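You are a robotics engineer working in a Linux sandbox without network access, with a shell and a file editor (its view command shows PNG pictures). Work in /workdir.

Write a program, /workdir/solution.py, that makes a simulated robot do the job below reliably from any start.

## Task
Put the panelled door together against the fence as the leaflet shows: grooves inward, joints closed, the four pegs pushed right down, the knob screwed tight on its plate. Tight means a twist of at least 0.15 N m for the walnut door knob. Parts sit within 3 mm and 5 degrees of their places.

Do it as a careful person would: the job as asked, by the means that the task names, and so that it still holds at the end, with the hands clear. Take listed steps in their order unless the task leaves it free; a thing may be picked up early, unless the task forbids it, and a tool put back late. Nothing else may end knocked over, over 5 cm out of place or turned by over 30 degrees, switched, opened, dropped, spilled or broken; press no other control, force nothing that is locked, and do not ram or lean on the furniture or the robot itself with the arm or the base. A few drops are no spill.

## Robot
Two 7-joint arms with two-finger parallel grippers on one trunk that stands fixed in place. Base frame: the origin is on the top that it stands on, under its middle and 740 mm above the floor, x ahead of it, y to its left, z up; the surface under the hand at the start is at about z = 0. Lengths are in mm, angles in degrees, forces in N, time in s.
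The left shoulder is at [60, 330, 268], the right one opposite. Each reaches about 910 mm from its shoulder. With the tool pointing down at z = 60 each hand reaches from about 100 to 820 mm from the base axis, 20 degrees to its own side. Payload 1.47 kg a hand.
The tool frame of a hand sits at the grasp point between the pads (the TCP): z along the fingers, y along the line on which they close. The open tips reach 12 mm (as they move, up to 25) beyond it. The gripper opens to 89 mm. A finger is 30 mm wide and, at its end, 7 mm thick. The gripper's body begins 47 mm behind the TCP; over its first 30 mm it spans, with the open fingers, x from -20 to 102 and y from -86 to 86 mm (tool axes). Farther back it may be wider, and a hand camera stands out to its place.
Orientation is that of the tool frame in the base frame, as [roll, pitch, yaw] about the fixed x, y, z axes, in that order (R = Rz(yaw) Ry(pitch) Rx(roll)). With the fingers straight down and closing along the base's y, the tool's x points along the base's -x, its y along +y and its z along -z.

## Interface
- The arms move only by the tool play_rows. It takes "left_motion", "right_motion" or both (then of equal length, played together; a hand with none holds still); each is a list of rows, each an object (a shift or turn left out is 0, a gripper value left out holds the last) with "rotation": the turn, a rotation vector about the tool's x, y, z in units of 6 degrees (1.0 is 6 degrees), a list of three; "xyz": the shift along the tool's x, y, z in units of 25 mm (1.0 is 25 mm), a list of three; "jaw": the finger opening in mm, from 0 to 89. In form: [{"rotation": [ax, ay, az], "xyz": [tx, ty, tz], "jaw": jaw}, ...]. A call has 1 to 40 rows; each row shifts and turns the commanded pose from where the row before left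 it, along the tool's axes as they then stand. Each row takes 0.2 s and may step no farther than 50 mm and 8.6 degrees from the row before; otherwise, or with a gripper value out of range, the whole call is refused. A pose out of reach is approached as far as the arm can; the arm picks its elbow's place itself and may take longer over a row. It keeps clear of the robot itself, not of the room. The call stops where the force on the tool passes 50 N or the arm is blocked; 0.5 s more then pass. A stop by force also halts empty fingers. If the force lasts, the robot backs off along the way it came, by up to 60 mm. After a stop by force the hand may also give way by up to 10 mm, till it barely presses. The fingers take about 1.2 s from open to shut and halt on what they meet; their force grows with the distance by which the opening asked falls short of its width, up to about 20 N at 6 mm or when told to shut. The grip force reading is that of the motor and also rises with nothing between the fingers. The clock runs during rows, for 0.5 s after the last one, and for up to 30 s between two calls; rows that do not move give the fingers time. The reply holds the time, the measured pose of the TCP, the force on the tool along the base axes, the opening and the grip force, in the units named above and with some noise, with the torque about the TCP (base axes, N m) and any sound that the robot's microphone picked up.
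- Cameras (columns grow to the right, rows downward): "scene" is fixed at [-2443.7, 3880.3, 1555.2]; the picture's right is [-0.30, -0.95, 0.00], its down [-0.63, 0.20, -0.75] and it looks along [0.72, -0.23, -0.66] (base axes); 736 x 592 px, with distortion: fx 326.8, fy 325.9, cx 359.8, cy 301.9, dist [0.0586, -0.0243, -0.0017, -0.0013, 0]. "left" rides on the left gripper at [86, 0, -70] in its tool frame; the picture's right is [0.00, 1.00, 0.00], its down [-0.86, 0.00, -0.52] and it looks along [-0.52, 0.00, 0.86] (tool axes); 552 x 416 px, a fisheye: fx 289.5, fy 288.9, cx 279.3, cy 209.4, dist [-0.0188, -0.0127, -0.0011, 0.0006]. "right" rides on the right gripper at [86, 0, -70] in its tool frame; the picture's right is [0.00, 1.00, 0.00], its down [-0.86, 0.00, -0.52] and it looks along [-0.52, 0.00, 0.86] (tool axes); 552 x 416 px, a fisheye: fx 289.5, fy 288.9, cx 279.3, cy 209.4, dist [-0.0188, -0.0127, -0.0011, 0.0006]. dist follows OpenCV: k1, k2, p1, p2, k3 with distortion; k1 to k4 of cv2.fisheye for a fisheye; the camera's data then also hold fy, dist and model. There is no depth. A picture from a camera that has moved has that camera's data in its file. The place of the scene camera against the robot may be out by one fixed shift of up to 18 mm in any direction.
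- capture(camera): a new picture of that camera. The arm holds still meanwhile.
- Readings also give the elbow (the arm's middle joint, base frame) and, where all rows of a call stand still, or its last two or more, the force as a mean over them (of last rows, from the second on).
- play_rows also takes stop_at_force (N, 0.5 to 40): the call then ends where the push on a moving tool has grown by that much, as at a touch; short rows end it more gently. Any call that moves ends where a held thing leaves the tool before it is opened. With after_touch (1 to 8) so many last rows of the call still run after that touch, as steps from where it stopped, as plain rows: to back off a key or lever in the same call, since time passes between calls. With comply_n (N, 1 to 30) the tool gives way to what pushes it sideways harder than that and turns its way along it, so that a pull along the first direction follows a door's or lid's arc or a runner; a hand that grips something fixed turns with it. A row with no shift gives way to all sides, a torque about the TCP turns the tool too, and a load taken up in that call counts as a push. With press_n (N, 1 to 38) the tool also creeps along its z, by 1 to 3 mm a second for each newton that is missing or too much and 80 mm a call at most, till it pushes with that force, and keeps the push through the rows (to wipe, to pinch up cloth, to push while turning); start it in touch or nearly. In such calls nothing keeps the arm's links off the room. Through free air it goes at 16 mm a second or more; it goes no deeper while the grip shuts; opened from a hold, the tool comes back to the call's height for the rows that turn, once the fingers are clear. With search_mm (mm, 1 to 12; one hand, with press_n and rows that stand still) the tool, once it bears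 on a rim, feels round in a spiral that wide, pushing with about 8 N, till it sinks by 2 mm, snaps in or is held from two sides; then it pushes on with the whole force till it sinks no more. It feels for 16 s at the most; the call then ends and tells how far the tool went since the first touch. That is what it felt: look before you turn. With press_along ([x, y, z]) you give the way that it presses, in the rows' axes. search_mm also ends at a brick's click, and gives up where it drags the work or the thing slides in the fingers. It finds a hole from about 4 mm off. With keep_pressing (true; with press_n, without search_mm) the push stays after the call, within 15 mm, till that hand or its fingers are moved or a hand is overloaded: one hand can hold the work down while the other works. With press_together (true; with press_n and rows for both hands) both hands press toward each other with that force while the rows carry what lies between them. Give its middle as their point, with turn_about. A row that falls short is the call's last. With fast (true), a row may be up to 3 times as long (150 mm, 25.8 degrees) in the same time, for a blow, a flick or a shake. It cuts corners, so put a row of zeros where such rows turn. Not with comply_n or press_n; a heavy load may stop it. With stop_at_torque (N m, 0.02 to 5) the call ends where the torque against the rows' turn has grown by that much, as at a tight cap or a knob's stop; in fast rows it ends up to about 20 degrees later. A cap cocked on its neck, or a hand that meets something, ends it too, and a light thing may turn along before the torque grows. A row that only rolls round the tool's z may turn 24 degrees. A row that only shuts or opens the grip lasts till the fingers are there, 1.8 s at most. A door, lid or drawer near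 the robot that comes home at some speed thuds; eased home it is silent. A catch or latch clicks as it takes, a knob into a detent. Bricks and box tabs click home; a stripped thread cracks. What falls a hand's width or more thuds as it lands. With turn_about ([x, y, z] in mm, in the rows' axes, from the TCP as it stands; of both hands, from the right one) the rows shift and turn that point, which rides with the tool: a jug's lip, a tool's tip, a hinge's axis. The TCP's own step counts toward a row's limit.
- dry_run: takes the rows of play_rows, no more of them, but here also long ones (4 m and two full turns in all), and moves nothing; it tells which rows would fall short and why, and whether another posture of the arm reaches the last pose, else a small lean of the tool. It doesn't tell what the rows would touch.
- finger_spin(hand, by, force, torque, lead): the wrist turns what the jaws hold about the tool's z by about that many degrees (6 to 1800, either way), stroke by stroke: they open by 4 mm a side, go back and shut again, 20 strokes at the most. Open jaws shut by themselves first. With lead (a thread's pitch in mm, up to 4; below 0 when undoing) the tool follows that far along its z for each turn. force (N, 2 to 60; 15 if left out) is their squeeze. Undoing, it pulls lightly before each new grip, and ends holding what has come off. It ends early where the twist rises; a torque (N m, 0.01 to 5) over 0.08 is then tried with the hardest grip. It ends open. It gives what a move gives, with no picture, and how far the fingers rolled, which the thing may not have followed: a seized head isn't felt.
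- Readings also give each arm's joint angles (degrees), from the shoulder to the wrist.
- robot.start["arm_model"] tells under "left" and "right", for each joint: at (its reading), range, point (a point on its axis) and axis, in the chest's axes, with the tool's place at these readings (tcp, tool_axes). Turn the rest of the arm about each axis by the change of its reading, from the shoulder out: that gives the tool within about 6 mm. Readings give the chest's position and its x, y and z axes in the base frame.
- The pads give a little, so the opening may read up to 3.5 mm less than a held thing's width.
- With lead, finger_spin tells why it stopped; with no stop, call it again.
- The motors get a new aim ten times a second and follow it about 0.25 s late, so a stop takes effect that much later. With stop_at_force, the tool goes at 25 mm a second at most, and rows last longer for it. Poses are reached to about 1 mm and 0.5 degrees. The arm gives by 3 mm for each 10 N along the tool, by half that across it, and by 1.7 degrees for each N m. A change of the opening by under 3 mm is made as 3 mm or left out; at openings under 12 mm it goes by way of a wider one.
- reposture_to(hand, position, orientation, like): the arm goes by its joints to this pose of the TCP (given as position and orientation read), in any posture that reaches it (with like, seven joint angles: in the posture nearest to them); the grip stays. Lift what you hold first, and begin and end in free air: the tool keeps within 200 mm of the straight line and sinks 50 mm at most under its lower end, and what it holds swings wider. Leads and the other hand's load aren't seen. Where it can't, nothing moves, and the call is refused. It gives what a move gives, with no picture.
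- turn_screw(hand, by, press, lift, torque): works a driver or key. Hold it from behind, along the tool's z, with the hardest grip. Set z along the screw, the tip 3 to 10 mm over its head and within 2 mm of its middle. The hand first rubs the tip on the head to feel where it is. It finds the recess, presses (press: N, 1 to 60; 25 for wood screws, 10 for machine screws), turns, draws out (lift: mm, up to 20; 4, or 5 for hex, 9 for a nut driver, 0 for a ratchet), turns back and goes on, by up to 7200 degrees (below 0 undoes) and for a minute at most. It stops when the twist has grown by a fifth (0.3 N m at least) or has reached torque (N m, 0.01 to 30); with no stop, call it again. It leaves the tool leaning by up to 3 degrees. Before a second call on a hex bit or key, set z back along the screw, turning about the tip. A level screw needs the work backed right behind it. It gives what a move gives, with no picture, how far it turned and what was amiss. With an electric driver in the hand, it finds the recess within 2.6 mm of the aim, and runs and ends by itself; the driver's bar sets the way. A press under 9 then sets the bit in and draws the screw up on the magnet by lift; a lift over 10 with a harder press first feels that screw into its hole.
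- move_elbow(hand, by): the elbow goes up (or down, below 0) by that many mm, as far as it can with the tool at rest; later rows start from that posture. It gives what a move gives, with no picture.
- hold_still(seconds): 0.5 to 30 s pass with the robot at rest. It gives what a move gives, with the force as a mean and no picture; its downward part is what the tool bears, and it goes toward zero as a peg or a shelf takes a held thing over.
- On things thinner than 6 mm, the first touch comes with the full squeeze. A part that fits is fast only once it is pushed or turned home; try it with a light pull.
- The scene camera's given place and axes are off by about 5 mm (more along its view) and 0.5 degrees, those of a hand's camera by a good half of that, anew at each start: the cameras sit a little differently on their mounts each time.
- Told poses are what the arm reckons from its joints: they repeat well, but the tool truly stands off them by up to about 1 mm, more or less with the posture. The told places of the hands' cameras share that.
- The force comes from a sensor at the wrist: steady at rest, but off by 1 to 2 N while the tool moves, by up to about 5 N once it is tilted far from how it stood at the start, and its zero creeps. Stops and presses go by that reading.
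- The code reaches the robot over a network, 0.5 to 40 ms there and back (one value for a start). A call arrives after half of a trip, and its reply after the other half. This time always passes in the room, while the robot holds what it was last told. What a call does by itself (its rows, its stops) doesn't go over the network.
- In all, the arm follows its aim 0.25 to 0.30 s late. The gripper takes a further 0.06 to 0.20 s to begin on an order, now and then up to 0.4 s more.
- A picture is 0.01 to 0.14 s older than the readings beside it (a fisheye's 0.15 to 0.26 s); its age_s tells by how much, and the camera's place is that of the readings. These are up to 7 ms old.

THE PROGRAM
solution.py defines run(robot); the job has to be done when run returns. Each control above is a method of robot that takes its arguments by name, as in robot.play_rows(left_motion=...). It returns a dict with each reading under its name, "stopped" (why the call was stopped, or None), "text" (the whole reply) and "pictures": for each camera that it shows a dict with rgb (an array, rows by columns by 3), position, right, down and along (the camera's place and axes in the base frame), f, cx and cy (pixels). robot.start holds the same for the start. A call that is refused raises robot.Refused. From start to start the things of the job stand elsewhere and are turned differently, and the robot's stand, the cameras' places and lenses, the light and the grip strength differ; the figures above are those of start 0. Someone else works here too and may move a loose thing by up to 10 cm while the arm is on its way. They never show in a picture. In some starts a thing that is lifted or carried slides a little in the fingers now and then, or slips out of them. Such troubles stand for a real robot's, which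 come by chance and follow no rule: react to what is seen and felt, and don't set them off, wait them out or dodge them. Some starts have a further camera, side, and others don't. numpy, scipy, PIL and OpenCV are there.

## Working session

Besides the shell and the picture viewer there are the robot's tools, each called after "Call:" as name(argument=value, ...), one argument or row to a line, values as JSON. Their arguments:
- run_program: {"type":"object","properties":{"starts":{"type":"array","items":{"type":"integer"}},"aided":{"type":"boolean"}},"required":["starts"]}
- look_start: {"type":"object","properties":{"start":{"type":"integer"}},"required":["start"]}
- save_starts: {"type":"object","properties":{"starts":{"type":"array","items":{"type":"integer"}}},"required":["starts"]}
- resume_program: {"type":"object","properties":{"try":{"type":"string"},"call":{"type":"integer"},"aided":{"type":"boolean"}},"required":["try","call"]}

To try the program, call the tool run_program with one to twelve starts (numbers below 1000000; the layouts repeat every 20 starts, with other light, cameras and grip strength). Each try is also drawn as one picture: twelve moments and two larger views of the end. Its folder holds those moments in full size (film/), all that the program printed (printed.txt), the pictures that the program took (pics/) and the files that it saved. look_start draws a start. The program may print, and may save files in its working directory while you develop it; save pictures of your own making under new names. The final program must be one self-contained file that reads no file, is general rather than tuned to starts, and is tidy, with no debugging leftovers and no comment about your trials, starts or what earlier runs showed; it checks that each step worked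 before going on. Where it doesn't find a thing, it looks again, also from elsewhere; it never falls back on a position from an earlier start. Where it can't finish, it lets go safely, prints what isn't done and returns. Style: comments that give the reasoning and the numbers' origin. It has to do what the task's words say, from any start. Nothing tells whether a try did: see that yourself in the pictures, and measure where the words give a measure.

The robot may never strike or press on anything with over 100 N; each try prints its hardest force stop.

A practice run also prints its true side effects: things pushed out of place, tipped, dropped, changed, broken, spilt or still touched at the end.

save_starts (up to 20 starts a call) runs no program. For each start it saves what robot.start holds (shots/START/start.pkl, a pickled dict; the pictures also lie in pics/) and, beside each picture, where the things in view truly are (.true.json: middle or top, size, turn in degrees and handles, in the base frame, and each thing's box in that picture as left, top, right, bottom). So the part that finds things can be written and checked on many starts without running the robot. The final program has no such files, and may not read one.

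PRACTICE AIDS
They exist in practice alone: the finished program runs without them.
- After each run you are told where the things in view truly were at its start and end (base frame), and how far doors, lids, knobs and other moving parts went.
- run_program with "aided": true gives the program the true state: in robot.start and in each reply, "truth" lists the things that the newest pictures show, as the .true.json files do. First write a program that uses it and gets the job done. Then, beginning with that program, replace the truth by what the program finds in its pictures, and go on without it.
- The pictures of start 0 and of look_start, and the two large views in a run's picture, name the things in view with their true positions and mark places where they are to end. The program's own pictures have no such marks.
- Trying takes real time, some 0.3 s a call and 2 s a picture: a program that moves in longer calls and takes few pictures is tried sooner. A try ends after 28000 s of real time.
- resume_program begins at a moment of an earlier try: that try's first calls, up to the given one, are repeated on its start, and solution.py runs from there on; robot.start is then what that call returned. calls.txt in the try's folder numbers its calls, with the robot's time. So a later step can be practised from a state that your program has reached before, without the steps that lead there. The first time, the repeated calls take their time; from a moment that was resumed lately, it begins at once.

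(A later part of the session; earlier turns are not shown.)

```bash
cd /workdir; cat src/d_arm.py src/e_bench.py
```

```text
# --------------------------------------------------------------------------
# Moving
# --------------------------------------------------------------------------

# From the arm model: the wrist lies 247 mm behind the TCP and 76 mm off the tool's
# axis, and the elbow's range puts it 148 to 640 mm from the shoulder. Past a roll of
# 138 degrees the controller swings the elbow far out, toward the walls.
UPPER_ARM, FOREARM, HAND_LENGTH, WRIST_OFFSET = 297.7, 351.2, 247.0, 76.0
WRIST_RANGE, ROLL_RANGE = (156.0, 632.0), 128.0
# The wall may be 265 mm beside a shoulder, and the elbow's housing takes 135 of them.
ELBOW_OUT = 95.0


class Arm:
    def __init__(self, robot, side):
        self.robot, self.side, self.reading = robot, side, robot.start
        model = robot.start["arm_model"][side]
        self.shoulder = np.add(model["point"][1], robot.start["chest position"])
        self.handed = np.sign(model["axis"][0][2])  # the left arm's joints count the other way
        self.camera_error = np.zeros(6)
        self.jaw = OPEN
        self.pose = np.zeros(6)
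        self.pose = self.measured()
        roll = self.handed * self.read("joint angles")[6]
        self.pose[3] += 360 * round((self.roll(self.pose) - roll) / 360)

    def read(self, name):
        return self.reading[f"{self.side}_{name}"]

    def measured(self):
        axes = Rotation.from_euler("xyz", self.read("orientation"), degrees=True).as_matrix()
        tilt = np.degrees(np.arcsin([axes[1, 2], -axes[0, 2]]))
        flat = Rotation.from_rotvec([*-tilt, 0.0], degrees=True).as_matrix() @ axes
        yaw = math.degrees(math.atan2(-flat[1, 0], -flat[0, 0]))
        return np.array([*self.read("position"), self.pose[3] + wrap(yaw - self.pose[3]), *tilt])

    def bearing(self, pose):
        return math.degrees(math.atan2(pose[1] - self.shoulder[1], pose[0] - self.shoulder[0]))

    def roll(self, pose):
        """The last joint's angle: 0 with the camera on the side away from the shoulder."""
        return self.bearing(pose) + 180 - pose[3]

    def unwound(self, pose):
        """The same pose with its yaw counted so that the last joint is within its range."""
        pose = np.array(pose, float)
        pose[3] += 360 * round(self.roll(pose) / 360)
        return pose

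    def reaches(self, pose, slack=0.0):
        """Whether the arm gets there with its elbow straight up, and not out behind it."""
        back = -hand_axes(pose)[:, 2]
        wrist = pose[:3] + HAND_LENGTH * back - self.shoulder
        outward = unit(wrist * [1, 1, 0])
        wrist -= WRIST_OFFSET * unit(outward - back * (outward @ back))
        span = np.linalg.norm(wrist)
        if not WRIST_RANGE[0] - slack < span < WRIST_RANGE[1] + slack or abs(self.roll(pose)) > ROLL_RANGE + slack:
            return False
        bend = math.acos((UPPER_ARM ** 2 + span ** 2 - FOREARM ** 2) / (2 * UPPER_ARM * span))
        ahead = UPPER_ARM * math.sin(math.atan2(wrist @ outward, wrist[2]) - bend)
        return min(ahead, 0) * outward[1] * np.sign(self.shoulder[1]) < ELBOW_OUT + slack

    def straighten(self):
        """The elbow drifts sideways as the arm swings round. At its highest it is back in line."""
        elbow = np.subtract(self.read("elbow"), self.shoulder)
        if abs(elbow @ turn_z(self.bearing(self.pose))[:, 1]) > 75:
            self.reading = self.robot.move_elbow(hand=self.side, by=60)

    def play(self, rows, **options):
        self.reading = self.robot.play_rows(**{f"{self.side}_motion": rows}, **options)
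        return self.reading["stopped"]

    def move(self, *goals, step=45.0, jaw=None, touch=None, rest=0):
        """Goes through the goals in straight lines. Returns why it stopped short, or None."""
        poses = [self.pose]
        for goal in goals:
            change = goal - poses[-1]
            count = math.ceil(max(np.linalg.norm(change[:3]) / step,
                                  (abs(change[3]) + np.linalg.norm(change[4:])) / 8.4) - 1e-6)
            if count and len(poses) > 1:
                poses.append(poses[-1])  # a still row, lest the lagging arm cut the corner
            poses += list(np.linspace(poses[-1], goal, count + 1)[1:])
        poses += [poses[-1]] * max(rest, len(poses) == 1)
        self.jaw = self.jaw if jaw is None else jaw
        while len(poses) > 1:
            # One call takes 40 rows, and no more of a swing than the elbow stays in line for.
            batch, rows = poses[:41], []
            for a, b in zip(batch, batch[1:]):
                axes = hand_axes(a)
                turn = Rotation.from_matrix(axes.T @ hand_axes(b)).as_rotvec(degrees=True)
                rows.append({"xyz": ((b - a)[:3] @ axes / 25).tolist(), "rotation": (turn / 6).tolist()})
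                if abs(self.bearing(b) - self.bearing(batch[0])) > 35 and len(rows) < len(poses) - 5:
                    break
            if jaw is not None:
                rows[0]["jaw"] = float(jaw)
            stopped = self.play(rows, **({"stop_at_force": float(touch)} if touch else {}))
            poses = poses[len(rows):]
            self.pose = self.measured() if stopped else poses[0].copy()
            if stopped:
                return stopped
            if step > 30:
                self.straighten()
        if np.linalg.norm(self.read("force")) < 3:
            # Rows add up from the commanded pose, which is never told. In free air the
            # reading shows it, give or take the 0.5 mm by which single moves miss.
            self.pose += (self.measured() - self.pose) * [0.6, 0.6, 0.6, 0.3, 0.3, 0.3]
        return None

    def feel(self, force, search=None):
        """Presses along the tool; with `search`, feels that far round for a hole first."""
        self.play([{}] * 8, press_n=float(force), **({"search_mm": float(search)} if search else {}))
        self.pose = self.measured()

    def set_jaw(self, opening):
        """Opens or shuts, waits for the fingers and returns the opening reached."""
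        self.jaw = opening
        self.play([{"jaw": float(opening)}])
        return self.read("opening")

    def look(self):
        picture = self.robot.capture(camera=self.side)["pictures"][self.side]
        return View(picture, self.camera_error, self.measured(), self.read("opening"))


# --------------------------------------------------------------------------
# The bench: what is known of the table, and how to look at it and get about on it
# --------------------------------------------------------------------------

HOVER = 50.0  # fingertips this high clear all parts, the pegs in their block (42) included
OVERVIEW_Z, PARKED_Z = 320.0, 430.0  # both over the leaflet
# Viewpoints [x, y, yaw] in the fence's axes that between them see every corner.
OVERVIEW = {"right": [(-50, -440, 190), (-30, -440, 280), (-50, 0, 180), (-120, -140, 100)],
            "left": [(-50, 290, 180), (-20, 340, 70)]}
PARTS = {"hinge stile": 1, "knob stile": 1, "end rail": 2, "narrow rail": 2, "panel": 3, "knob": 1}


class Bench:
    def __init__(self, robot):
        self.robot = robot
        self.arms = self.right, self.left = Arm(robot, "right"), Arm(robot, "left")
        self.fixed, self.built, self.loose = {}, [], []
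        self.clutter, self.working, self.held = None, None, None

    @property
    def things(self):
        return [*self.fixed.values(), *self.built, *self.loose]

    @property
    def fence(self):
        return self.fixed["fence"].pose

    def room(self, margin, without=None):
        return Room(self.clutter, [thing for thing in self.things if thing is not without], margin)

    # ---- getting about

    @staticmethod
    def station(arm, outward, z):
        """A pose 340 mm from the shoulder, turned by `outward` degrees to the arm's own side."""
        bearing = outward * np.sign(arm.shoulder[1])
        return arm.unwound(hand_pose(compose([*arm.shoulder[:2], bearing], [340, 0, 180]), z))

    def fly(self, arm, pose, jaw=None):
        """A straight move above everything on the table."""
        if arm.move(pose, jaw=jaw, rest=2):
            raise Retry("the arm was stopped in the air")

    def rise(self, arm):
        if arm.pose[2] < OVERVIEW_Z - 5:
            self.travel(arm, self.station(arm, -15, OVERVIEW_Z))

    def park(self, arm):
        self.rise(arm)
        self.fly(arm, self.station(arm, 15, PARKED_Z))

    def use(self, arm):
        """One arm works at a time; the other waits high up on its own side."""
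        if self.working is not arm:
            if self.working:
                self.park(self.working)
            self.working = arm

    def routes(self, arm, goal):
        """Ways to the goal, the low and short ones first: a thing that slips should not fall far."""
        start = arm.pose
        for z in min(start[2], goal[2]) + np.array([0, 20, 65, 150, 270]):
            a, b = raised(start, z - start[2]), raised(goal, z - goal[2])
            yield [a, b, goal]
            for radius in (380, 310, 480):
                # Draw in (or out) along the line from the shoulder, swing round there, and go on.
                c, d = (np.array([*(arm.shoulder[:2] + radius * unit(p[:2] - arm.shoulder[:2])), *p[2:]])
                        for p in (a, b))
                middle = (c + d) / 2
                middle[:2] = arm.shoulder[:2] + radius * unit(middle[:2] - arm.shoulder[:2])
                yield from ([a, middle, b, goal], [a, c, middle, d, b, goal])

    def travel(self, arm, goal, jaw=None):
        """Takes the hand, and what it holds, to the goal clear of everything."""
        self.use(arm)
        if arm.pose[2] > OVERVIEW_Z + 5:
            self.fly(arm, self.station(arm, -15, OVERVIEW_Z))
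        goal = arm.unwound(goal)
        points = hand_points(max(arm.read("opening"), jaw or 0.0))
        if self.held:
            points = np.vstack([points, (self.held.to_base(self.held.underside) - arm.pose[:3]) @ hand_axes(arm.pose)])
        for margin in (6, 0):
            room = self.room(margin, self.held)
            for route in self.routes(arm, goal) if room.passes(points, [arm.pose, goal]) or not margin else ():
                path = between([arm.pose, *route])[1:]
                if all(arm.reaches(pose, 7) for pose in path[::2]) and room.passes(points, path):
                    return self.follow(arm, route, jaw=jaw, rest=2)
        raise Retry("no clear way for the hand")

    def follow(self, arm, route, **options):
        """Moves, and keeps account of where the held thing goes."""
        before = arm.pose
        stopped = arm.move(*route, **options)
        if self.held:
            self.held.pose = compose(arm.pose[[0, 1, 3]], relative(before[[0, 1, 3]], self.held.pose))
            self.held.z += arm.pose[2] - before[2]
        if stopped and not options.get("touch"):
            raise Retry(f"the move was stopped: {stopped}")
        return stopped

    def reachable(self, poses, opening, arms=None):
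        """The (arm, pose) pairs, of these poses, at which a hand can be and has room."""
        room, points = self.room(3), hand_points(opening)
        for arm, pose in itertools.product(arms or self.arms, poses):
            if arm.reaches(arm.unwound(pose)) and room.passes(points, [pose]):
                yield arm, arm.unwound(pose)

    # ---- looking

    def survey(self):
        """Finds all things anew, from more places for as long as one is missing."""
        views = []
        for shift in ([0, 0, 0], [-50, 60, -40], [-30, -50, 40]):
            views += self.overview(np.array(shift))
            missing = self.identify(views) if "fence" in self.fixed else ["fence"]
            if not missing:
                return views
        raise GiveUp("cannot find: " + ", ".join(missing))

    def overview(self, shift):
        def view_from(arm, flat):
            self.use(arm)
            self.rise(arm)
            pose = hand_pose(flat, OVERVIEW_Z)
            roll = arm.roll(pose)
            pose[3] += roll - np.clip(roll, 5 - ROLL_RANGE, ROLL_RANGE - 5)
            self.fly(arm, pose, OPEN)
            return arm.look()

        # The first view, of the middle of the table, shows the fence; the others go by it.
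        views = [view_from(self.right, shift + [400, -170, 180])]
        if "fence" not in self.fixed:
            self.fixed.update((t.kind, t) for t in Survey(views).find("fence", 1, [], range(-12, 13, 2)))
        if "fence" in self.fixed:
            for arm in self.arms:
                views += [view_from(arm, compose(self.fence, shift + flat)) for flat in OVERVIEW[arm.side]]
        return views

    def identify(self, views):
        """Brings the list of things up to date and returns the names of those not found."""
        survey, earlier, self.loose = Survey(views), self.loose, []
        wanted = dict(PARTS)
        for thing in self.built:
            wanted[thing.kind] = wanted.get(thing.kind, 0) - 1
        if "leaflet" not in self.fixed:
            self.fixed.update((t.kind, t) for t in survey.find_leaflet(self.fixed["fence"]))
        # Large outlines first, because the smaller ones would also fit into them.
        stiles = survey.find("hinge stile", wanted["hinge stile"] + wanted["knob stile"], self.things)
        self.loose += stiles
        for kind in ("end rail", "narrow rail", "panel"):
            self.loose += survey.find(kind, wanted[kind], self.things)
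        for kind in ("peg block", "plate stand"):
            if kind not in self.fixed:
                self.fixed.update((kind, t) for t in survey.find(kind, 1, self.things, range(-45, 45, 3)))
        self.loose += survey.find("knob", wanted["knob"], self.things, [0])
        self.clutter = survey.clutter(self.things)

        fresh = not self.right.camera_error.any()
        fitted = self.loose + [t for t in self.fixed.values() if fresh and t.kind != "leaflet"]
        shares = refine(views, fitted, self.things, (6, 4, 3, 2), [arm.camera_error for arm in self.arms if fresh])
        self.loose = [thing for thing, share in zip(self.loose, shares) if share > 0.6]
        self.tell_stiles(views, [stile for stile in stiles if stile in self.loose], wanted["hinge stile"])
        for old, new in itertools.product(earlier, self.loose):
            turn = old.pose[2] - new.pose[2]
            if old.kind == new.kind == "end rail" and apart(old.pose, new.pose) < 35 and abs(wrap(turn, 180)) < 20:
                new.pose[2] += turn - wrap(turn, 180)
                new.groove_known = old.groove_known
        self.find_fittings(survey)
        kinds = [thing.kind for thing in self.loose]
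        return ([kind for kind in PARTS if kinds.count(kind) < wanted[kind]]
                + [kind for kind in ("peg block", "plate stand") if kind not in self.fixed])

    def looks_like(self, views, stuff, thing, points):
        """How much points on a thing look like that stuff, over all views that show them."""
        values = np.array([view.likeness(STUFF[stuff], thing.to_base(points)) for view in views])
        return float(np.nansum(values) / max(np.isfinite(values).sum(), 1))

    def tell_stiles(self, views, stiles, hinge_wanted):
        """The peg holes lie toward the groove, and the hinges on the far side of the hinge stile."""
        holes = np.array([(x, y + 1, THICK) for x, y in PEG_HOLES])
        hinges = lattice([-80, -70, -60, 60, 70, 80], [-12.5], [THICK])
        for stile in stiles:
            if self.looks_like(views, "cherry", stile, holes) > self.looks_like(views, "cherry", stile, holes * [1, -1, 1]):
                stile.pose[2] += 180
        stiles.sort(key=lambda stile: self.looks_like(views, "cherry", stile, hinges))
        for stile in stiles[hinge_wanted:]:
            self.loose[self.loose.index(stile)] = Thing("knob stile", stile.pose)

    def find_fittings(self, survey):
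        if "peg block" in self.fixed and "plate stand" in self.fixed:
            block = self.fixed["peg block"]
            self.loose += [Thing("peg", compose(block.pose, [*seat, 0]), 4.0) for seat in PEG_SEATS]
            self.loose.append(Thing("plate", self.fixed["plate stand"].pose, 10.0))

    def calibrate(self, views):
        """Close views with the hand turned three ways tell a camera's shift from its tilt."""
        for arm, anchor in ((self.left, self.fixed["peg block"].pose - [35, 0, 0]),
                            (self.right, compose(self.fence, [-110, 0, 0]))):
            for roll in (-110, 0, 110):
                pose = hand_pose([*anchor[:2], arm.bearing(anchor) + 180 - roll], 130)
                for _, pose in self.reachable([pose], OPEN, [arm]):
                    self.travel(arm, pose)
                    views.append(arm.look())
        fitted = [thing for thing in self.things if thing.kind not in ("leaflet", "peg", "plate")]
        refine(views, fitted, self.things, (4, 3, 2), [arm.camera_error for arm in self.arms])

    def measure(self, arm, thing, others=()):
        """Takes a picture and corrects the thing's pose, and the others' if they show."""
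        view, free = arm.look(), [thing, *others]
        for reaches in ((7, 3, 2), (24, 12, 6, 3, 2)):
            before = [each.pose.copy() for each in free]
            shares = refine([view], free, self.things, reaches) if free else []
            for each, pose, share in list(zip(free, before, shares)):
                if share < 0.6:
                    each.pose[:] = pose
                else:
                    free.remove(each)
        if thing in free:
            raise Retry(f"the {thing.kind} is not where it was")
        return view
```

```bash
cd /workdir; cat src/f_handling.py
```

```text
# --------------------------------------------------------------------------
# Handling: picking up, laying down, dragging and pushing
# --------------------------------------------------------------------------

# How a kind is held: the width between the pads, the height of the fingertips over
# its foot, and how far off its middle it may be taken without tipping in the fingers.
Hold = namedtuple("Hold", "width tips offsets")
HOLDS = {"hinge stile": Hold(36, 3, (0, 25, -25, 50, -50)), "knob stile": Hold(36, 3, (0, 25, -25, 50, -50)),
         "end rail": Hold(36, 3, (0, 18, -18, 35, -35)), "narrow rail": Hold(26, 3, (0, 18, -18, 35, -35)),
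         "panel": Hold(55, 2.5, (0, 18, -18, 35, -35)), "knob": Hold(28, 11, (0,)),
         "plate": Hold(26, 0.7, (0,)), "peg": Hold(8, 24, (0,))}
# The hand is `offset` along the thing and turned by `turn` against it.
Grip = namedtuple("Grip", "arm offset turn")
CLEARANCE = 10.0  # the fingers come down this much wider than the thing
LIFT = 32.0  # over the highest loose thing, the knob stile's stud


def grip_pose(thing, grip, hold=None):
    hold = hold or HOLDS[thing.kind]
    flat = compose(thing.pose, [grip.offset, 0, grip.turn])
    return grip.arm.unwound(hand_pose(flat, thing.z + hold.tips + tip_depth(hold.width)))


def hovering(pose, opening):
    return raised(pose, max(HOVER + tip_depth(opening) - pose[2], 25))


class Handling(Bench):
    def grips(self, thing, room):
        """The grips that reach the thing where it lies, the best first."""
        hold = HOLDS[thing.kind]
        points, found = hand_points(hold.width + CLEARANCE), []
        turns = range(0, 360, 30 if thing.solids[0].round else 180)
        for offset, arm, turn in itertools.product(hold.offsets, self.arms, turns):
            pose = grip_pose(thing, Grip(arm, offset, turn))
            if arm.reaches(pose) and arm.reaches(hovering(pose, hold.width)) and room.passes(points, [pose]):
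                found.append(Grip(arm, offset, turn))
        return found

    def spots(self, thing, room, near, keep_off):
        """Free places for the thing, the least way from the poses `near` first."""
        places = lattice(np.arange(-330, 200, 30), np.arange(-570, 571, 30), [0])
        places = [compose(self.fence, place) for place in places]
        places = [place for place in places if all(apart(place, arm.shoulder) > 280 for arm in self.arms)]
        places.sort(key=lambda place: sum(apart(place, pose) for pose in near))
        for place, yaw in itertools.product(places, (0, 180, 90, 270, 45, 135, 225, 315)):
            spot = thing.at(place + [0, 0, yaw])
            if room.takes(spot) and not (keep_off and keep_off.heights(spot.to_base(spot.underside), 12).any()):
                yield spot

    def plan(self, thing, goals, keep_off=None):
        """The next move toward one of the goals: (grip, where to), or None if no grip is
        to be had. Without goals, any place will do that is off the area `keep_off`."""
        for margin, spacing in ((5, 22), (1, 22), (1, 12)):
            room = self.room(margin, thing)
            here = self.grips(thing, room)
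            there = {goal: self.grips(goal, room) for goal in goals}
            direct = [(grip, goal) for grip in here for goal in goals if grip in there[goal]]
            if direct:
                return min(direct, key=lambda way: self.effort(thing, *way))
            onward = {grip for grips in there.values() for grip in grips}
            if here and (onward or not goals) and (margin == 1 or not goals):
                near = [thing.pose] + [goal.pose for goal in goals[:1]]
                for spot in self.spots(thing, self.room(spacing, thing), near, keep_off):
                    grips = self.grips(spot, room)
                    common = [grip for grip in here if grip in grips]
                    if common and (not goals or onward.intersection(grips)):
                        return min(((grip, spot) for grip in common), key=lambda way: self.effort(thing, *way))
        return None

    def effort(self, thing, grip, goal):
        """Prefers a grip at the middle, the arm already at work, and little turning."""
        rolls = [abs(grip.arm.roll(grip_pose(each, grip))) for each in (thing, goal)]
        turning = abs(grip_pose(thing, grip)[3] - grip_pose(goal, grip)[3])
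        return 4 * abs(grip.offset) + 60 * (grip.arm is not self.working) + 0.5 * max(rolls) + 0.3 * turning

    def fetch(self, thing, goals, keep_off=None):
        """Gets the thing into a hand that can take it to one of the goals, by way of the
        table where one grip does not serve for both ends. Returns (grip, goal)."""
        for _ in range(5):
            way = self.plan(thing, goals, keep_off)
            if way is None:
                self.drag(thing)
                continue
            grip, goal = self.take(thing, way[0]), way[1]
            if goal in goals or not goals:
                return grip, goal
            self.lay(thing, grip, goal)
        raise Retry(f"cannot get hold of the {thing.kind}")

    def bring(self, thing, goals, keep_off=None):
        self.lay(thing, *self.fetch(thing, goals, keep_off))

    def seize(self, thing, grip, hold=None):
        """Comes down round the thing from above it and shuts."""
        arm, hold = grip.arm, hold or HOLDS[thing.kind]
        pose = grip_pose(thing, grip, hold)
        above = hovering(pose, hold.width)
        if np.abs(above - arm.pose).max() > 4:
            self.travel(arm, above, hold.width + CLEARANCE)
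        if arm.move(raised(pose, 25), pose, step=5, touch=8):
            raise Retry(f"the fingers came down on something at the {thing.kind}")
        arm.set_jaw(0)
        self.check_hold(arm, thing, hold)
        # The pads centre the thing and turn it with them; only its lengthwise place is its own.
        hand = arm.measured()[[0, 1, 3]]
        along = relative(hand, thing.pose)[0]
        thing.pose, self.held = compose(arm.pose[[0, 1, 3]], [along, 0, -grip.turn]), thing
        return grip._replace(offset=-along * math.cos(math.radians(grip.turn))) if not thing.solids[0].round else grip

    def check_hold(self, arm, thing, hold=None):
        width = (hold or HOLDS[thing.kind]).width
        if not width - 4.5 < arm.read("opening") < width + 2:  # the pads give by up to 3.5 mm
            raise Retry(f"the {thing.kind} is not in the fingers")

    def sight(self, arm, thing):
        """Measures a thing from above. The pegs and the plate have their places on their holders."""
        holder = self.fixed.get({"peg": "peg block", "plate": "plate stand"}.get(thing.kind))
        if holder is None or thing.z == 0:
            return self.measure(arm, thing)
        seat = relative(holder.pose, thing.pose)
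        view = self.measure(arm, holder)
        thing.pose = compose(holder.pose, seat)
        return view

    def take(self, thing, grip):
        arm, hold = grip.arm, HOLDS[thing.kind]
        self.travel(arm, hovering(grip_pose(thing, grip), hold.width), hold.width + CLEARANCE)
        self.sight(arm, thing)
        grip = self.seize(thing, grip)
        self.follow(arm, [raised(arm.pose, LIFT)], step=16)
        self.check_hold(arm, thing)
        return grip

    def lay(self, thing, grip, goal):
        arm, pose = grip.arm, grip_pose(goal, grip)
        self.travel(arm, raised(pose, LIFT))
        self.check_hold(arm, thing)
        self.follow(arm, [raised(pose, -0.3)], step=5, touch=10)
        if arm.measured()[2] > pose[2] + 10:
            raise Retry(f"something is in the way of the {thing.kind}")
        thing.z = goal.z
        self.release(arm)
        self.measure(arm, thing)

    def release(self, arm, wider=CLEARANCE):
        """Opens a little and goes straight up."""
        self.held = None
        opening = arm.set_jaw(min(arm.read("opening") + 1.5 + wider, OPEN))
        self.follow(arm, [hovering(arm.pose, opening)], step=25, rest=2)

    @staticmethod
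    def pressing(arm, flat, z, roll):
        """The pose that puts the tips of the shut fingers on a point, leaning them toward
        the shoulder as far as the reach demands; None if 35 degrees are not enough."""
        bearing = arm.bearing(flat)
        for lean in range(0, 36, 5):
            pose = hand_pose([*flat[:2], bearing + 180 - roll], z, lean * turn_z(bearing)[:2, 1])
            tips = lattice([-15, 15], [-7, 7], [tip_depth(0)]) @ hand_axes(pose).T
            pose[:3] -= tips[tips[:, 2] < tips[:, 2].min() + 0.1].mean(0)
            if arm.reaches(pose, -6) and arm.reaches(raised(pose, LIFT), -6):
                return pose
        return None

    def drag(self, thing):
        """Draws a thing that cannot be gripped where it lies (too near a shoulder or a
        neighbour) into the open, with the shut fingers pressing on its top."""
        tight, wide, points = self.room(0, thing), self.room(6, thing), hand_points(0)
        top = thing.z + max(solid.high[2] for solid in thing.solids[:2])
        spot = compose(thing.pose, [22 * (thing.kind == "knob stile"), 0, 0])  # beside the stud
        for length, heading in itertools.product(range(20, 200, 15), range(0, 360, 15)):
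            shift = turn_z(heading)[:, 0] * length
            if not all(tight.takes(thing.at(thing.pose + shift * s)) for s in spaced(8 / length, 1, 5 / length)):
                continue
            if not all(self.grips(thing.at(thing.pose + shift * s), wide) for s in (1, 1 - 10 / length)):
                continue
            for arm, roll in itertools.product(sorted(self.arms, key=lambda a: apart(a.shoulder, spot)), (90, -90, 0)):
                start = self.pressing(arm, spot, top, roll)
                path = [] if start is None else between([start, start + [*shift, 0, 0, 0]])
                if path and all(map(arm.reaches, path)) and tight.passes(points, path):
                    return self.drag_along(arm, thing, start, shift)
        raise Retry(f"the {thing.kind} is hemmed in")

    def drag_along(self, arm, thing, start, shift):
        above, before = raised(start, LIFT), thing.pose.copy()
        upright = arm.unwound(hand_pose(start[[0, 1, 3]] + shift, HOVER + tip_depth(0)))
        self.travel(arm, upright, 0)
        self.follow(arm, [above], rest=2)
        self.measure(arm, thing)
        start = start + [*(thing.pose - before)[:2], 0, 0, 0, 0]
        # 2.5 mm past the touch, the arm's give makes about 8 N.
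        if arm.move(raised(start, -2.5), step=4, touch=20):
            raise Retry(f"the fingers came down on something at the {thing.kind}")
        arm.move(arm.pose + [*shift, 0, 0, 0], step=8, touch=20)
        thing.pose[:2] += (arm.pose - start)[:2]
        self.follow(arm, [raised(arm.pose, LIFT), upright], rest=2)
        self.measure(arm, thing)

    def push(self, contact, distance, force, spread):
        """Pushes from the point `contact` ([x, y, heading]) on for `distance` mm, or till the
        force is reached. The edges of the fingers, `spread` apart, are upright and keep the
        thing square; where there is no room for that, the back of a finger does it."""
        for turn, opening, depth in ((180, spread, 15), (0, spread, 15), (90, 0, 9), (270, 0, 9)):
            start, end = (hand_pose(compose(contact, [s - depth, 0, turn]), 3 + tip_depth(opening))
                          for s in (-4, distance))
            for arm in self.arms:
                start, end = arm.unwound(start), arm.unwound(end)
                if arm.reaches(start) and arm.reaches(end) and self.clear_of_tall(opening, end):
                    self.travel(arm, hovering(start, opening), opening)
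                    if arm.move(start, step=5, touch=8):
                        raise Retry("the fingers came down on something")
                    arm.move(end, step=1.5, touch=force, rest=2)
                    self.follow(arm, [start, hovering(start, opening)], step=25, rest=2)
                    return arm
        raise Retry("no hand can push there")

    def clear_of_tall(self, opening, pose):
        leaflet = [thing for thing in self.things if thing.kind == "leaflet"]
        return Room(self.clutter, leaflet, 2).passes(hand_points(opening), [pose])
```

```bash
cd /workdir; cat src/g_door.py; cat dev/m1.py dev/harness.py dev/log.py dev/mk.py dev/ed.py dev/lg.sh dev/show.py dev/offline.py
```

```text
# --------------------------------------------------------------------------
# The door, in the leaflet's order
# --------------------------------------------------------------------------

# Places in the fence's axes. They follow from the parts' sizes: stiles 36 wide, rails
# 108 between the shoulders, and three equal openings of 46 between the rails.
PLACES = [("hinge stile", (-18, 0, 90)), ("end rail", (-90, 113, 180)), ("panel", (-90, 72, 0)),
          ("narrow rail", (-90, 36, 0)), ("panel", (-90, 0, 0)), ("narrow rail", (-90, -36, 0)),
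          ("panel", (-90, -72, 0)), ("end rail", (-90, -113, 0)), ("knob stile", (-162, 0, -90))]


# Where each is laid down, from its place: clear of its joint (tenons are 26 long, the
# fence's arms 30), and with room for an opening finger beside it.
LAID = [(-38, 0), (-34, 0)] + [(-14, -25)] * 5 + [(-34, -22), (-38, 0)]
STILE_SHORT = -20.0  # how far a stile can go in with a finger still in front of it
# A rail is led by its rear tenon, as the panel leaves no room for a finger beside its body.
BY_TENON, TENON_BEHIND = Hold(24, 3, ()), 79.0


class Door(Handling):
    @property
    def frame(self):
        """The door's own axes: the fence's, shifted by the hinge stile's play between its arms."""
        if not self.built:
            return self.fence
        return compose(self.fence, [0, relative(self.fence, self.built[0].pose)[1], 0])

    def place(self, number, dx=0.0, dy=0.0):
        return compose(self.frame, np.add(PLACES[number][1], [dx, dy, 0]))

    def misplacement(self, number, part):
        """How far the part is from its place, in the fence's axes."""
        off = relative(self.frame, part.pose) - PLACES[number][1]
        return np.array([off[0], off[1], wrap(off[2], 180)])

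    def lies_ready(self, number, part):
        """Whether the part is where it gets laid down, or further in, and the right way round."""
        dx, dy, turn = relative(self.frame, part.pose) - PLACES[number][1]
        period = 180 if part.kind in ("panel", "narrow rail") else 360
        return (part.groove_known and abs(wrap(turn, period)) < 7
                and LAID[number][0] - 12 < dx < 4 and LAID[number][1] - 12 < dy < 8)

    def choose(self, number):
        """Of equal parts: one on the site, else the nearest one that can be gripped."""
        site = Thing("site", self.fence)
        return min((thing for thing in self.loose if thing.kind == PLACES[number][0]), key=lambda thing: (
            not self.lies_ready(number, thing), not site.heights(thing.to_base(thing.underside)).any(),
            not self.grips(thing, self.room(1, thing)), apart(thing.pose, self.fence)))

    def make_room(self, part, laid, home):
        """Moves off the site what lies where the part and the fingers round it will be."""
        for thing in list(self.loose):
            outline = thing.to_base(thing.underside)
            if thing is not part and (laid.heights(outline, 40).any() or home.heights(outline, 15).any()):
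                self.bring(thing, [], Thing("site", self.fence))

    def find_groove(self, rail):
        """An end rail's groove shows as a dark band, but only from well to the side."""
        darkness = {}
        for side in (1, -1):
            # The camera 140 mm to the side and as high, looking across the rail or along it.
            poses = [hand_pose(compose(compose(rail.pose, [along, 140 * side, 90 * side + turn]), [-86, 0, 180]), 72)
                     for turn in (0, 30, -30, 60, -60) for along in (0, 40, -40)]
            arms = sorted(self.arms, key=lambda arm: arm is not self.working)
            for arm, pose in itertools.islice(self.reachable(poses, OPEN, arms), 1):
                self.travel(arm, pose, OPEN)
                view = self.measure(arm, rail)
                face = rail.to_base(lattice([0], [18 * side], [0]) + lattice(np.arange(-45, 46, 2), [0], [15, 10, 3]))
                red = view.colours(face)[:, 0].reshape(-1, 3)
                seen = np.isfinite(red).all(1) & (cast(self.things, view.eye, face[2::3] - view.eye)[0] > 0.98)
                if seen.sum() > 8:
                    upper, middle, lower = np.median(red[seen], axis=0)
                    darkness[side] = 1 - 2 * middle / (upper + lower)
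            self.robot.log("  groove", darkness)
            if abs(darkness.get(side, 0.1) - 0.1) > 0.07:
                break
        if not darkness:
            raise Retry("cannot see the end rail's sides")
        if darkness.get(1, 0.1) < darkness.get(-1, 0.1):
            rail.pose[2] += 180
        rail.groove_known = True

    def inspect(self, number, part):
        """Measures the part and the hinge stile in one picture from above the joint."""
        middle = relative(self.fence, part.pose)
        poses = [hand_pose(compose(self.fence, [min(middle[0] + 25, -70), y, 180]), 95)
                 for y in (middle[1], middle[1] + 40)]
        for arm, pose in itertools.islice(self.reachable(poses, 60), 1):
            self.travel(arm, pose, 60)
            self.measure(arm, part, [thing for thing in self.built if thing is not part])
            self.robot.log('  off', number, part.kind, self.misplacement(number, part), 'built', [self.misplacement(i, t).round(1).tolist() for i, t in enumerate(self.built)])
            return self.misplacement(number, part)
        raise Retry("no hand can look at the joint")

    def slide(self, number, part, steps, hold=None, behind=0.0):
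        """Grips the part where it lies and slides it along the table through the steps
        (dx, dy, force), given from its place. It is taken `behind` mm back from its middle."""
        hold = hold or HOLDS[part.kind]
        offset = -behind * round(math.cos(math.radians(part.pose[2] - self.fence[2])))
        goal = part.at(self.place(number, *steps[-1][:2]) + [0, 0, 180 * round(
            wrap(part.pose[2] - self.place(number)[2]) / 180)])
        grips = [Grip(arm, offset, turn) for arm in self.arms for turn in (0, 180)]
        for grip in sorted(grips, key=lambda g: (g.arm is not self.working,
                                                 abs(grip_pose(part, g)[3] - g.arm.pose[3]))):
            poses = [grip_pose(each, grip, hold) for each in (part, goal)]
            if all(grip.arm.reaches(pose) and self.clear_of_tall(hold.width + CLEARANCE, pose) for pose in poses):
                break
        else:
            raise Retry(f"no hand can slide the {part.kind}")
        grip = self.seize(part, grip, hold)
        for dx, dy, force in steps:
            goal.pose[:2] = self.place(number, dx, dy)[:2]
            if self.follow(grip.arm, [raised(grip_pose(goal, grip, hold), -0.4)], step=2, touch=force, rest=1):
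                break
        part.z = 0.0
        self.release(grip.arm, 6)

    def shove(self, part, heading, back, distance, force, spread, aside=0.0):
        """Pushes the part on by `distance`, at its face `back` mm behind its middle."""
        contact = compose([*part.pose[:2], self.fence[2] + heading], [-back, aside, 0])
        self.push(contact, distance, force, spread)
        part.pose[:2] += distance * turn_z(contact[2])[:2, 0]

    def advance(self, number, part):
        """Looks at the part and does the next thing that it needs. False once it is home."""
        dx, dy, turn = self.inspect(number, part)
        if "stile" in part.kind:
            if dx < STILE_SHORT - 8:
                self.slide(number, part, [(-32, 0, 10), (STILE_SHORT, 0, 20)])
                dx = self.misplacement(number, part)[0]
            elif dx > -1.0 and abs(turn) < 0.5:
                return False
            # 2 mm past its place, the arm's give makes 13 N.
            self.shove(part, 0, 18, 2 - dx, 30, 70)
            part.pose = self.place(number)
        elif part.kind == "end rail":
            if dx > -1.0 and abs(dy - 80 * math.radians(turn)) < 1.0:  # the rear tenon's tip
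                return False
            lead_in = [(-30, min(dy, 0) / 2, 10), (-30, 0, 10)] if dx < -25 else []
            self.slide(number, part, lead_in + [(1.0, 0, 20)], BY_TENON, TENON_BEHIND)
        elif dx < -1.2 and dy > -18:
            self.shove(part, 0, 58.5, -dx, 10, 0 if part.kind == "narrow rail" else 30)
        elif dy < -1.0 or abs(turn) > 1.5:
            if dx < -1.2:
                self.slide(number, part, [(0, dy, 10)])
                dy = self.misplacement(number, part)[1]
            self.shove(part, 90, HOLDS[part.kind].width / 2, -dy, 10, 50)
            part.pose[2] -= self.misplacement(number, part)[2]
        else:
            return False
        return True

    def settle(self, number, part):
        if all(self.advance(number, part) for _ in range(5)):
            raise Retry(f"the {part.kind} does not go home")

    def fit(self, number):
        part, laid = self.choose(number), self.place(number, *LAID[number])
        self.make_room(part, part.at(laid), part.at(self.place(number)))
        if not part.groove_known:
            self.find_groove(part)
        if not self.lies_ready(number, part):
            turns = (0, 180) if part.kind in ("panel", "narrow rail") else (0,)
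            self.bring(part, [part.at(laid + [0, 0, turn]) for turn in turns])
        if part.kind == "knob stile":
            # The end rails can swing by 2 degrees in their mortises, 5 mm at the free tenons.
            for rail in (1, 7):
                self.settle(rail, self.built[rail])
        self.settle(number, part)
        self.loose.remove(part)
        self.built.append(part)

    # ---- pegs, plate and knob

    def hold_over(self, thing, stile, spot, z, clear):
        """Fetches the thing and holds it `clear` mm over a spot on a stile, where it is to
        stand at height z. Returns the arm and the pose that puts it there."""
        def seat(yaw):
            return thing.at([*stile.to_base([*spot, 0])[:2], yaw], z)

        grip, goal = self.fetch(thing, [seat(yaw) for yaw in range(0, 360, 30)])
        arm = grip.arm

        def seated():
            return arm.pose + [*(seat(0).origin - thing.origin), 0, 0, 0]

        self.travel(arm, raised(grip_pose(goal, grip), max(clear + 12, LIFT)))
        self.check_hold(arm, thing)
        self.measure(arm, stile)
        self.follow(arm, [raised(seated(), clear)], step=10, rest=1)
        for _ in range(3):  # single moves miss by up to 1 mm
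            if apart(arm.measured(), seated()) > 0.4:
                self.follow(arm, [raised(seated(), clear + 2), raised(seated(), clear)], step=10, rest=1)
        return arm, seated()

    def peg(self, stile, hole):
        def ways(peg):
            room = self.room(1, peg)
            goals = [peg.at([*stile.to_base([*hole, 0])[:2], yaw]) for yaw in range(0, 360, 30)]
            return len(set(self.grips(peg, room)) & {grip for goal in goals for grip in self.grips(goal, room)})

        peg = max((thing for thing in self.loose if thing.kind == "peg"), key=ways)
        arm, home = self.hold_over(peg, stile, hole, 0.0, THICK + 4)
        if self.follow(arm, [raised(home, THICK - 5)], step=1.5, touch=4):
            arm.feel(15, 5)
        self.follow(arm, [arm.pose + [0, 0, home[2] - 2 - arm.pose[2], 0, 0, 0]], step=2, touch=20)
        peg.pose[:2], peg.z = home[:2], 0.0
        self.release(arm)
        arm.look()
        arm.set_jaw(0)
        arm.move(hand_pose(arm.pose[[0, 1, 3]], 38 + tip_depth(0) - 7), step=1.5, touch=25)
        self.follow(arm, [hovering(arm.pose, 0)], step=25, rest=2)
        self.loose.remove(peg)
        self.built.append(peg)

    def plate(self):
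        plate = next(thing for thing in self.loose if thing.kind == "plate")
        arm, home = self.hold_over(plate, self.built[8], (0, 0), THICK, 14)
        arm.look()
        if self.follow(arm, [raised(home, 5)], step=1.5, touch=4):
            arm.feel(10, 5)
        self.follow(arm, [arm.pose + [0, 0, home[2] - 0.5 - arm.pose[2], 0, 0, 0]], step=2, touch=8)
        plate.pose[:2], plate.z = home[:2], THICK
        self.release(arm)
        arm.look()
        self.loose.remove(plate)
        self.built.append(plate)

    def knob(self):
        knob = next(thing for thing in self.loose if thing.kind == "knob")
        arm, home = self.hold_over(knob, self.built[8], (0, 0), THICK + 4, 10)
        self.follow(arm, [home], step=1, touch=4)
        for _ in range(3):
            arm.reading = self.robot.finger_spin(hand=arm.side, by=1800, lead=1.0, torque=0.22)
            print(arm.reading["text"][:400])
        arm.pose = arm.measured()
        self.release(arm)
        arm.look()


def run(robot):
    import traceback
    spy=Spy(robot); t0=time.time()
    dev_trace(Door,spy,['fit','bring','take','lay','seize','drag','measure','slide','push','survey','find_groove'])
    job=dev_load(Door,spy,STATE) if STATE else Door(spy)
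    try:
        if not STATE:
            for arm in job.arms: arm.move(raised(arm.pose,OVERVIEW_Z-arm.pose[2]))
            job.park(job.left)
            job.calibrate(job.survey()); dev_state(job,0)
        steps=[lambda n=n:job.fit(n) for n in range(9)]+[lambda s=s,h=h:job.peg(job.built[s],PEG_HOLES[h]) for s,h in((0,0),(0,1),(8,0),(8,1))]+[job.plate,job.knob]
        for n in range(len(job.built),15):
            for attempt in range(3):
                try: steps[n](); break
                except Retry as e:
                    print('RETRY',spy.n,e); spy.log('RETRY',e)
                    if 'not where' not in str(e) or attempt==2: raise
                    job.survey()
            dev_state(job,n+1)
    except Exception: print(traceback.format_exc()[-700:])
    spy.save(); print('real',time.time()-t0)
def dev_state(job,name):
    d={k:v for k,v in job.__dict__.items() if k not in('robot','arms','right','left','working','held')}
    pk=lambda t:(t.kind,t.pose,t.z)
    d['fixed']={k:pk(t) for k,t in job.fixed.items()}; d['built']=[pk(t) for t in job.built]; d['loose']=[pk(t) for t in job.loose]
    d['arms']=[{k:v for k,v in a.__dict__.items() if k not in('robot','reading')} for a in job.arms]; d['working']=job.working and job.working.side
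    pickle.dump(d,open(f'state_{name}.pkl','wb')); job.robot.log('=== state',name,'after call',job.robot.n)
def dev_load(cls,spy,blob_):
    import zlib,base64
    d=pickle.loads(zlib.decompress(base64.b64decode(blob_))); job=cls.__new__(cls); job.robot=spy; arms=[]
    for a in d.pop('arms'):
        arm=Arm.__new__(Arm); arm.__dict__.update(a); arm.robot=spy; arm.reading=spy.start; arms.append(arm)
    job.__dict__.update(d); job.arms=job.right,job.left=tuple(arms); job.held=None
    job.working={'right':arms[0],'left':arms[1],None:None}[d['working']]
    job.fixed={k:Thing(*t) for k,t in d['fixed'].items()}; job.built=[Thing(*t) for t in d['built']]; job.loose=[Thing(*t) for t in d['loose']]
    if 'right_position' not in spy.start:
        r=spy.play_rows(right_motion=[{}])
        for a in arms: a.reading=r
    return job
def dev_trace(cls,spy,names):
    for n in names:
        def wrapit(f,n=n):
            def g(self,*a,**k):
                show=lambda x:(f'{x.kind}{x.pose.round(1)}' if isinstance(x,Thing) else x.side if isinstance(x,Arm) else f'G({x.arm.side},{x.offset:.1f},{x.turn})' if isinstance(x,Grip) else '..' if isinstance(x,(list,View)) else str(x))
                spy.log('>',n,*map(show,a))
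                r=f(self,*a,**k)
                if n=='measure': spy.log('<',show(a[1]))
                return r
            return g
        if hasattr(cls,n): setattr(cls,n,wrapit(getattr(cls,n)))
import pickle, time
np.set_printoptions(precision=2,suppress=True,linewidth=200)
class Spy:
    """wraps the robot: logs every call and keeps pictures"""
    def __init__(s,robot,start=None):
        s._r=robot; s.Refused=robot.Refused; s.start=start or robot.start; s.pics=[]; s.n=0; s.last=dict(robot.start); s.f=open('log.txt','w'); s.tag=''; s.truth=None
    def log(s,*a): print(*a,file=s.f,flush=True)
    def __getattr__(s,name):
        fn=getattr(s._r,name)
        def call(**k):
            r=fn(**k); s.n+=1
            if r.get('truth'): s.truth=r['truth']
            if name=='capture':
                h=k['camera']; p=dict(r['pictures'][h]); p.update(hand=h,n=s.n,tag=s.tag,truth=r.get('truth'),reading={a:b for a,b in s.last.items() if a.startswith(h)})
                s.pics.append(p); s.log(f"#{s.n} capture {h} -> pic {len(s.pics)-1}")
            elif name!='dry_run':
                s.last=r; h=k.get('hand') or ('left' if 'left_motion' in k else 'right')
                o={a:b for a,b in k.items() if 'motion' not in a and a not in('hand','like','position','orientation')}
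                extra={a:b for a,b in r.items() if not a.startswith(('left','right','chest')) and a not in('text','clock','stopped','truth','pictures')}
                g=lambda n:r[h+'_'+n]
                s.log(f"#{s.n} {name[:4]} {h[0]} {o or ''} t{r['clock']} p{g('position')} o{g('orientation')} F{g('force')} T{g('torque')} w{g('opening')} g{g('finger_force')} J{[int(x) for x in g('joint angles')]} e{[int(x) for x in g('elbow')]} {(r['stopped'] or '')[:150]} {extra or ''}")
            return r
        return call
    def save(s): pickle.dump(s.pics,open('pics.pkl','wb'))
# usage: mk.py [dev_main.py [state.pkl]]
import sys,glob,zlib,base64
s=''.join(open(f).read() for f in sorted(glob.glob('/workdir/src/*.py')))
if len(sys.argv)>1:
    st=base64.b64encode(zlib.compress(open(sys.argv[2],'rb').read())).decode() if len(sys.argv)>2 else ''
    s+='\n'+open('/workdir/dev/log.py').read()+open('/workdir/dev/harness.py').read()+f'STATE={st!r}\n'+open(sys.argv[1]).read()
open('/workdir/solution.py','w').write(s.rstrip('\n')+'\n')
compile(s,'solution.py','exec')
def edit(path,*pairs):
    s=open('/workdir/src/'+path).read()
    for a,b in zip(pairs[::2],pairs[1::2]):
        if isinstance(a,tuple):
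            assert s.count(a[0])==1,(path,a[0],s.count(a[0])); i=s.index(a[0]); j=s.index(a[1],i+1) if a[1] else len(s); s=s[:i]+b+s[j:]
        else:
            assert s.count(a)==1,(path,a,s.count(a)); s=s.replace(a,b)
    open('/workdir/src/'+path,'w').write(s)
# lg.sh run from to : compact log between two call numbers
awk -v a=$2 -v b=$3 '/^#/{n=substr($1,2)+0} n>=a&&n<=b' runs/$1/log.txt | sed -e "s/{'stop_at_force': /{F/" -e 's/ o\[\([^,]*\), \([^,]*\), \([^]]*\)\]/ y\3/' -e 's/ T\[[^]]*\]//' -e 's/ J\[[^]]*\]//' -e 's/ play / /' -e 's/capture /cap /' -e 's/, /,/g' -e 's/  */ /g' ${4:+-e} ${4:+'s/ e\[[^]]*\]//'} | grep -v '^> measure' | cut -c1-${W:-150}
# show.py run state pic... : draws matches of the state's things on pictures
exec(open('/workdir/dev/offline.py').read())
def state(run,name):
    d=pickle.load(open(f'{run}/state_{name}.pkl','rb'))
    E={a['side']:a['camera_error'] for a in d['arms']}
    return d,E,{k:Thing(*t) for k,t in d['fixed'].items()},[Thing(*t) for t in d['built']],[Thing(*t) for t in d['loose']]
def overlay(v,free,things,sc=2,reach=3):
    im=cv2.resize(v.picture['rgb'],None,fx=sc,fy=sc,interpolation=cv2.INTER_CUBIC)
    for t in free:
        m=match_rims(v,t,things,reach)
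        for p,r in zip(v.project(t.to_base(m.points)),misfits(m)):
            cv2.circle(im,tuple(np.round((p+.5)*sc-.5).astype(int).tolist()),1,(0,255,0) if abs(r)<1.2 else (255,0,0),-1)
    return im
def save(ims,cols=2,scale=1,name='a'):
    ims=list(ims)
    while len(ims)%cols: ims.append(ims[0]*0)
    im=np.vstack([np.hstack(ims[i:i+cols]) for i in range(0,len(ims),cols)])
    cv2.imwrite(f'/workdir/v/{name}.png',cv2.resize(im,None,fx=scale,fy=scale,interpolation=cv2.INTER_AREA)[...,::-1])
# loads the final-style sources for offline tests
import glob,pickle,time,sys
for f in sorted(glob.glob('/workdir/src/*.py')): exec(compile(open(f).read(),f,'exec'))
np.set_printoptions(precision=2,suppress=True,linewidth=200)
sys.path.insert(0,'/workdir')
from plot_layouts import things as layout_things
KIND={'maple panel':'panel','walnut peg':'peg','brass knob plate':'plate','walnut door knob':'knob','door leaflet':'leaflet'}
def true_things(T):
    out=[]
    for t in T:
        k=KIND.get(t['name'],t['name'])
        if k in SHAPES: out.append(Thing(k,[*t['centre'][:2],t['yaw']+(90 if k=='leaflet' else 0)],z=t['foot_top_z'][0]))
    return out
def layout(s):
    T=true_things(layout_things(s%20)); p=[t for t in T if t.kind=='plate'][0].pose
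    return T+[Thing('fence',[p[0]+65,p[1]+400,0]),Thing('peg block',[p[0]+55,p[1]+775,0])]
def load_views(run,errors=None):
    errors=errors or {'left':np.zeros(6),'right':np.zeros(6)}; V=[]
    for p in pickle.load(open(run+'/pics.pkl','rb')):
        h=p['hand']; r=p['reading']; a=Arm.__new__(Arm); a.side=h; a.reading=r; a.pose=np.zeros(6)
        v=View(p,errors[h],a.measured(),r[h+'_opening']); v.hand=h; v.tool=a.measured(); V.append(v)
    return V,errors
```

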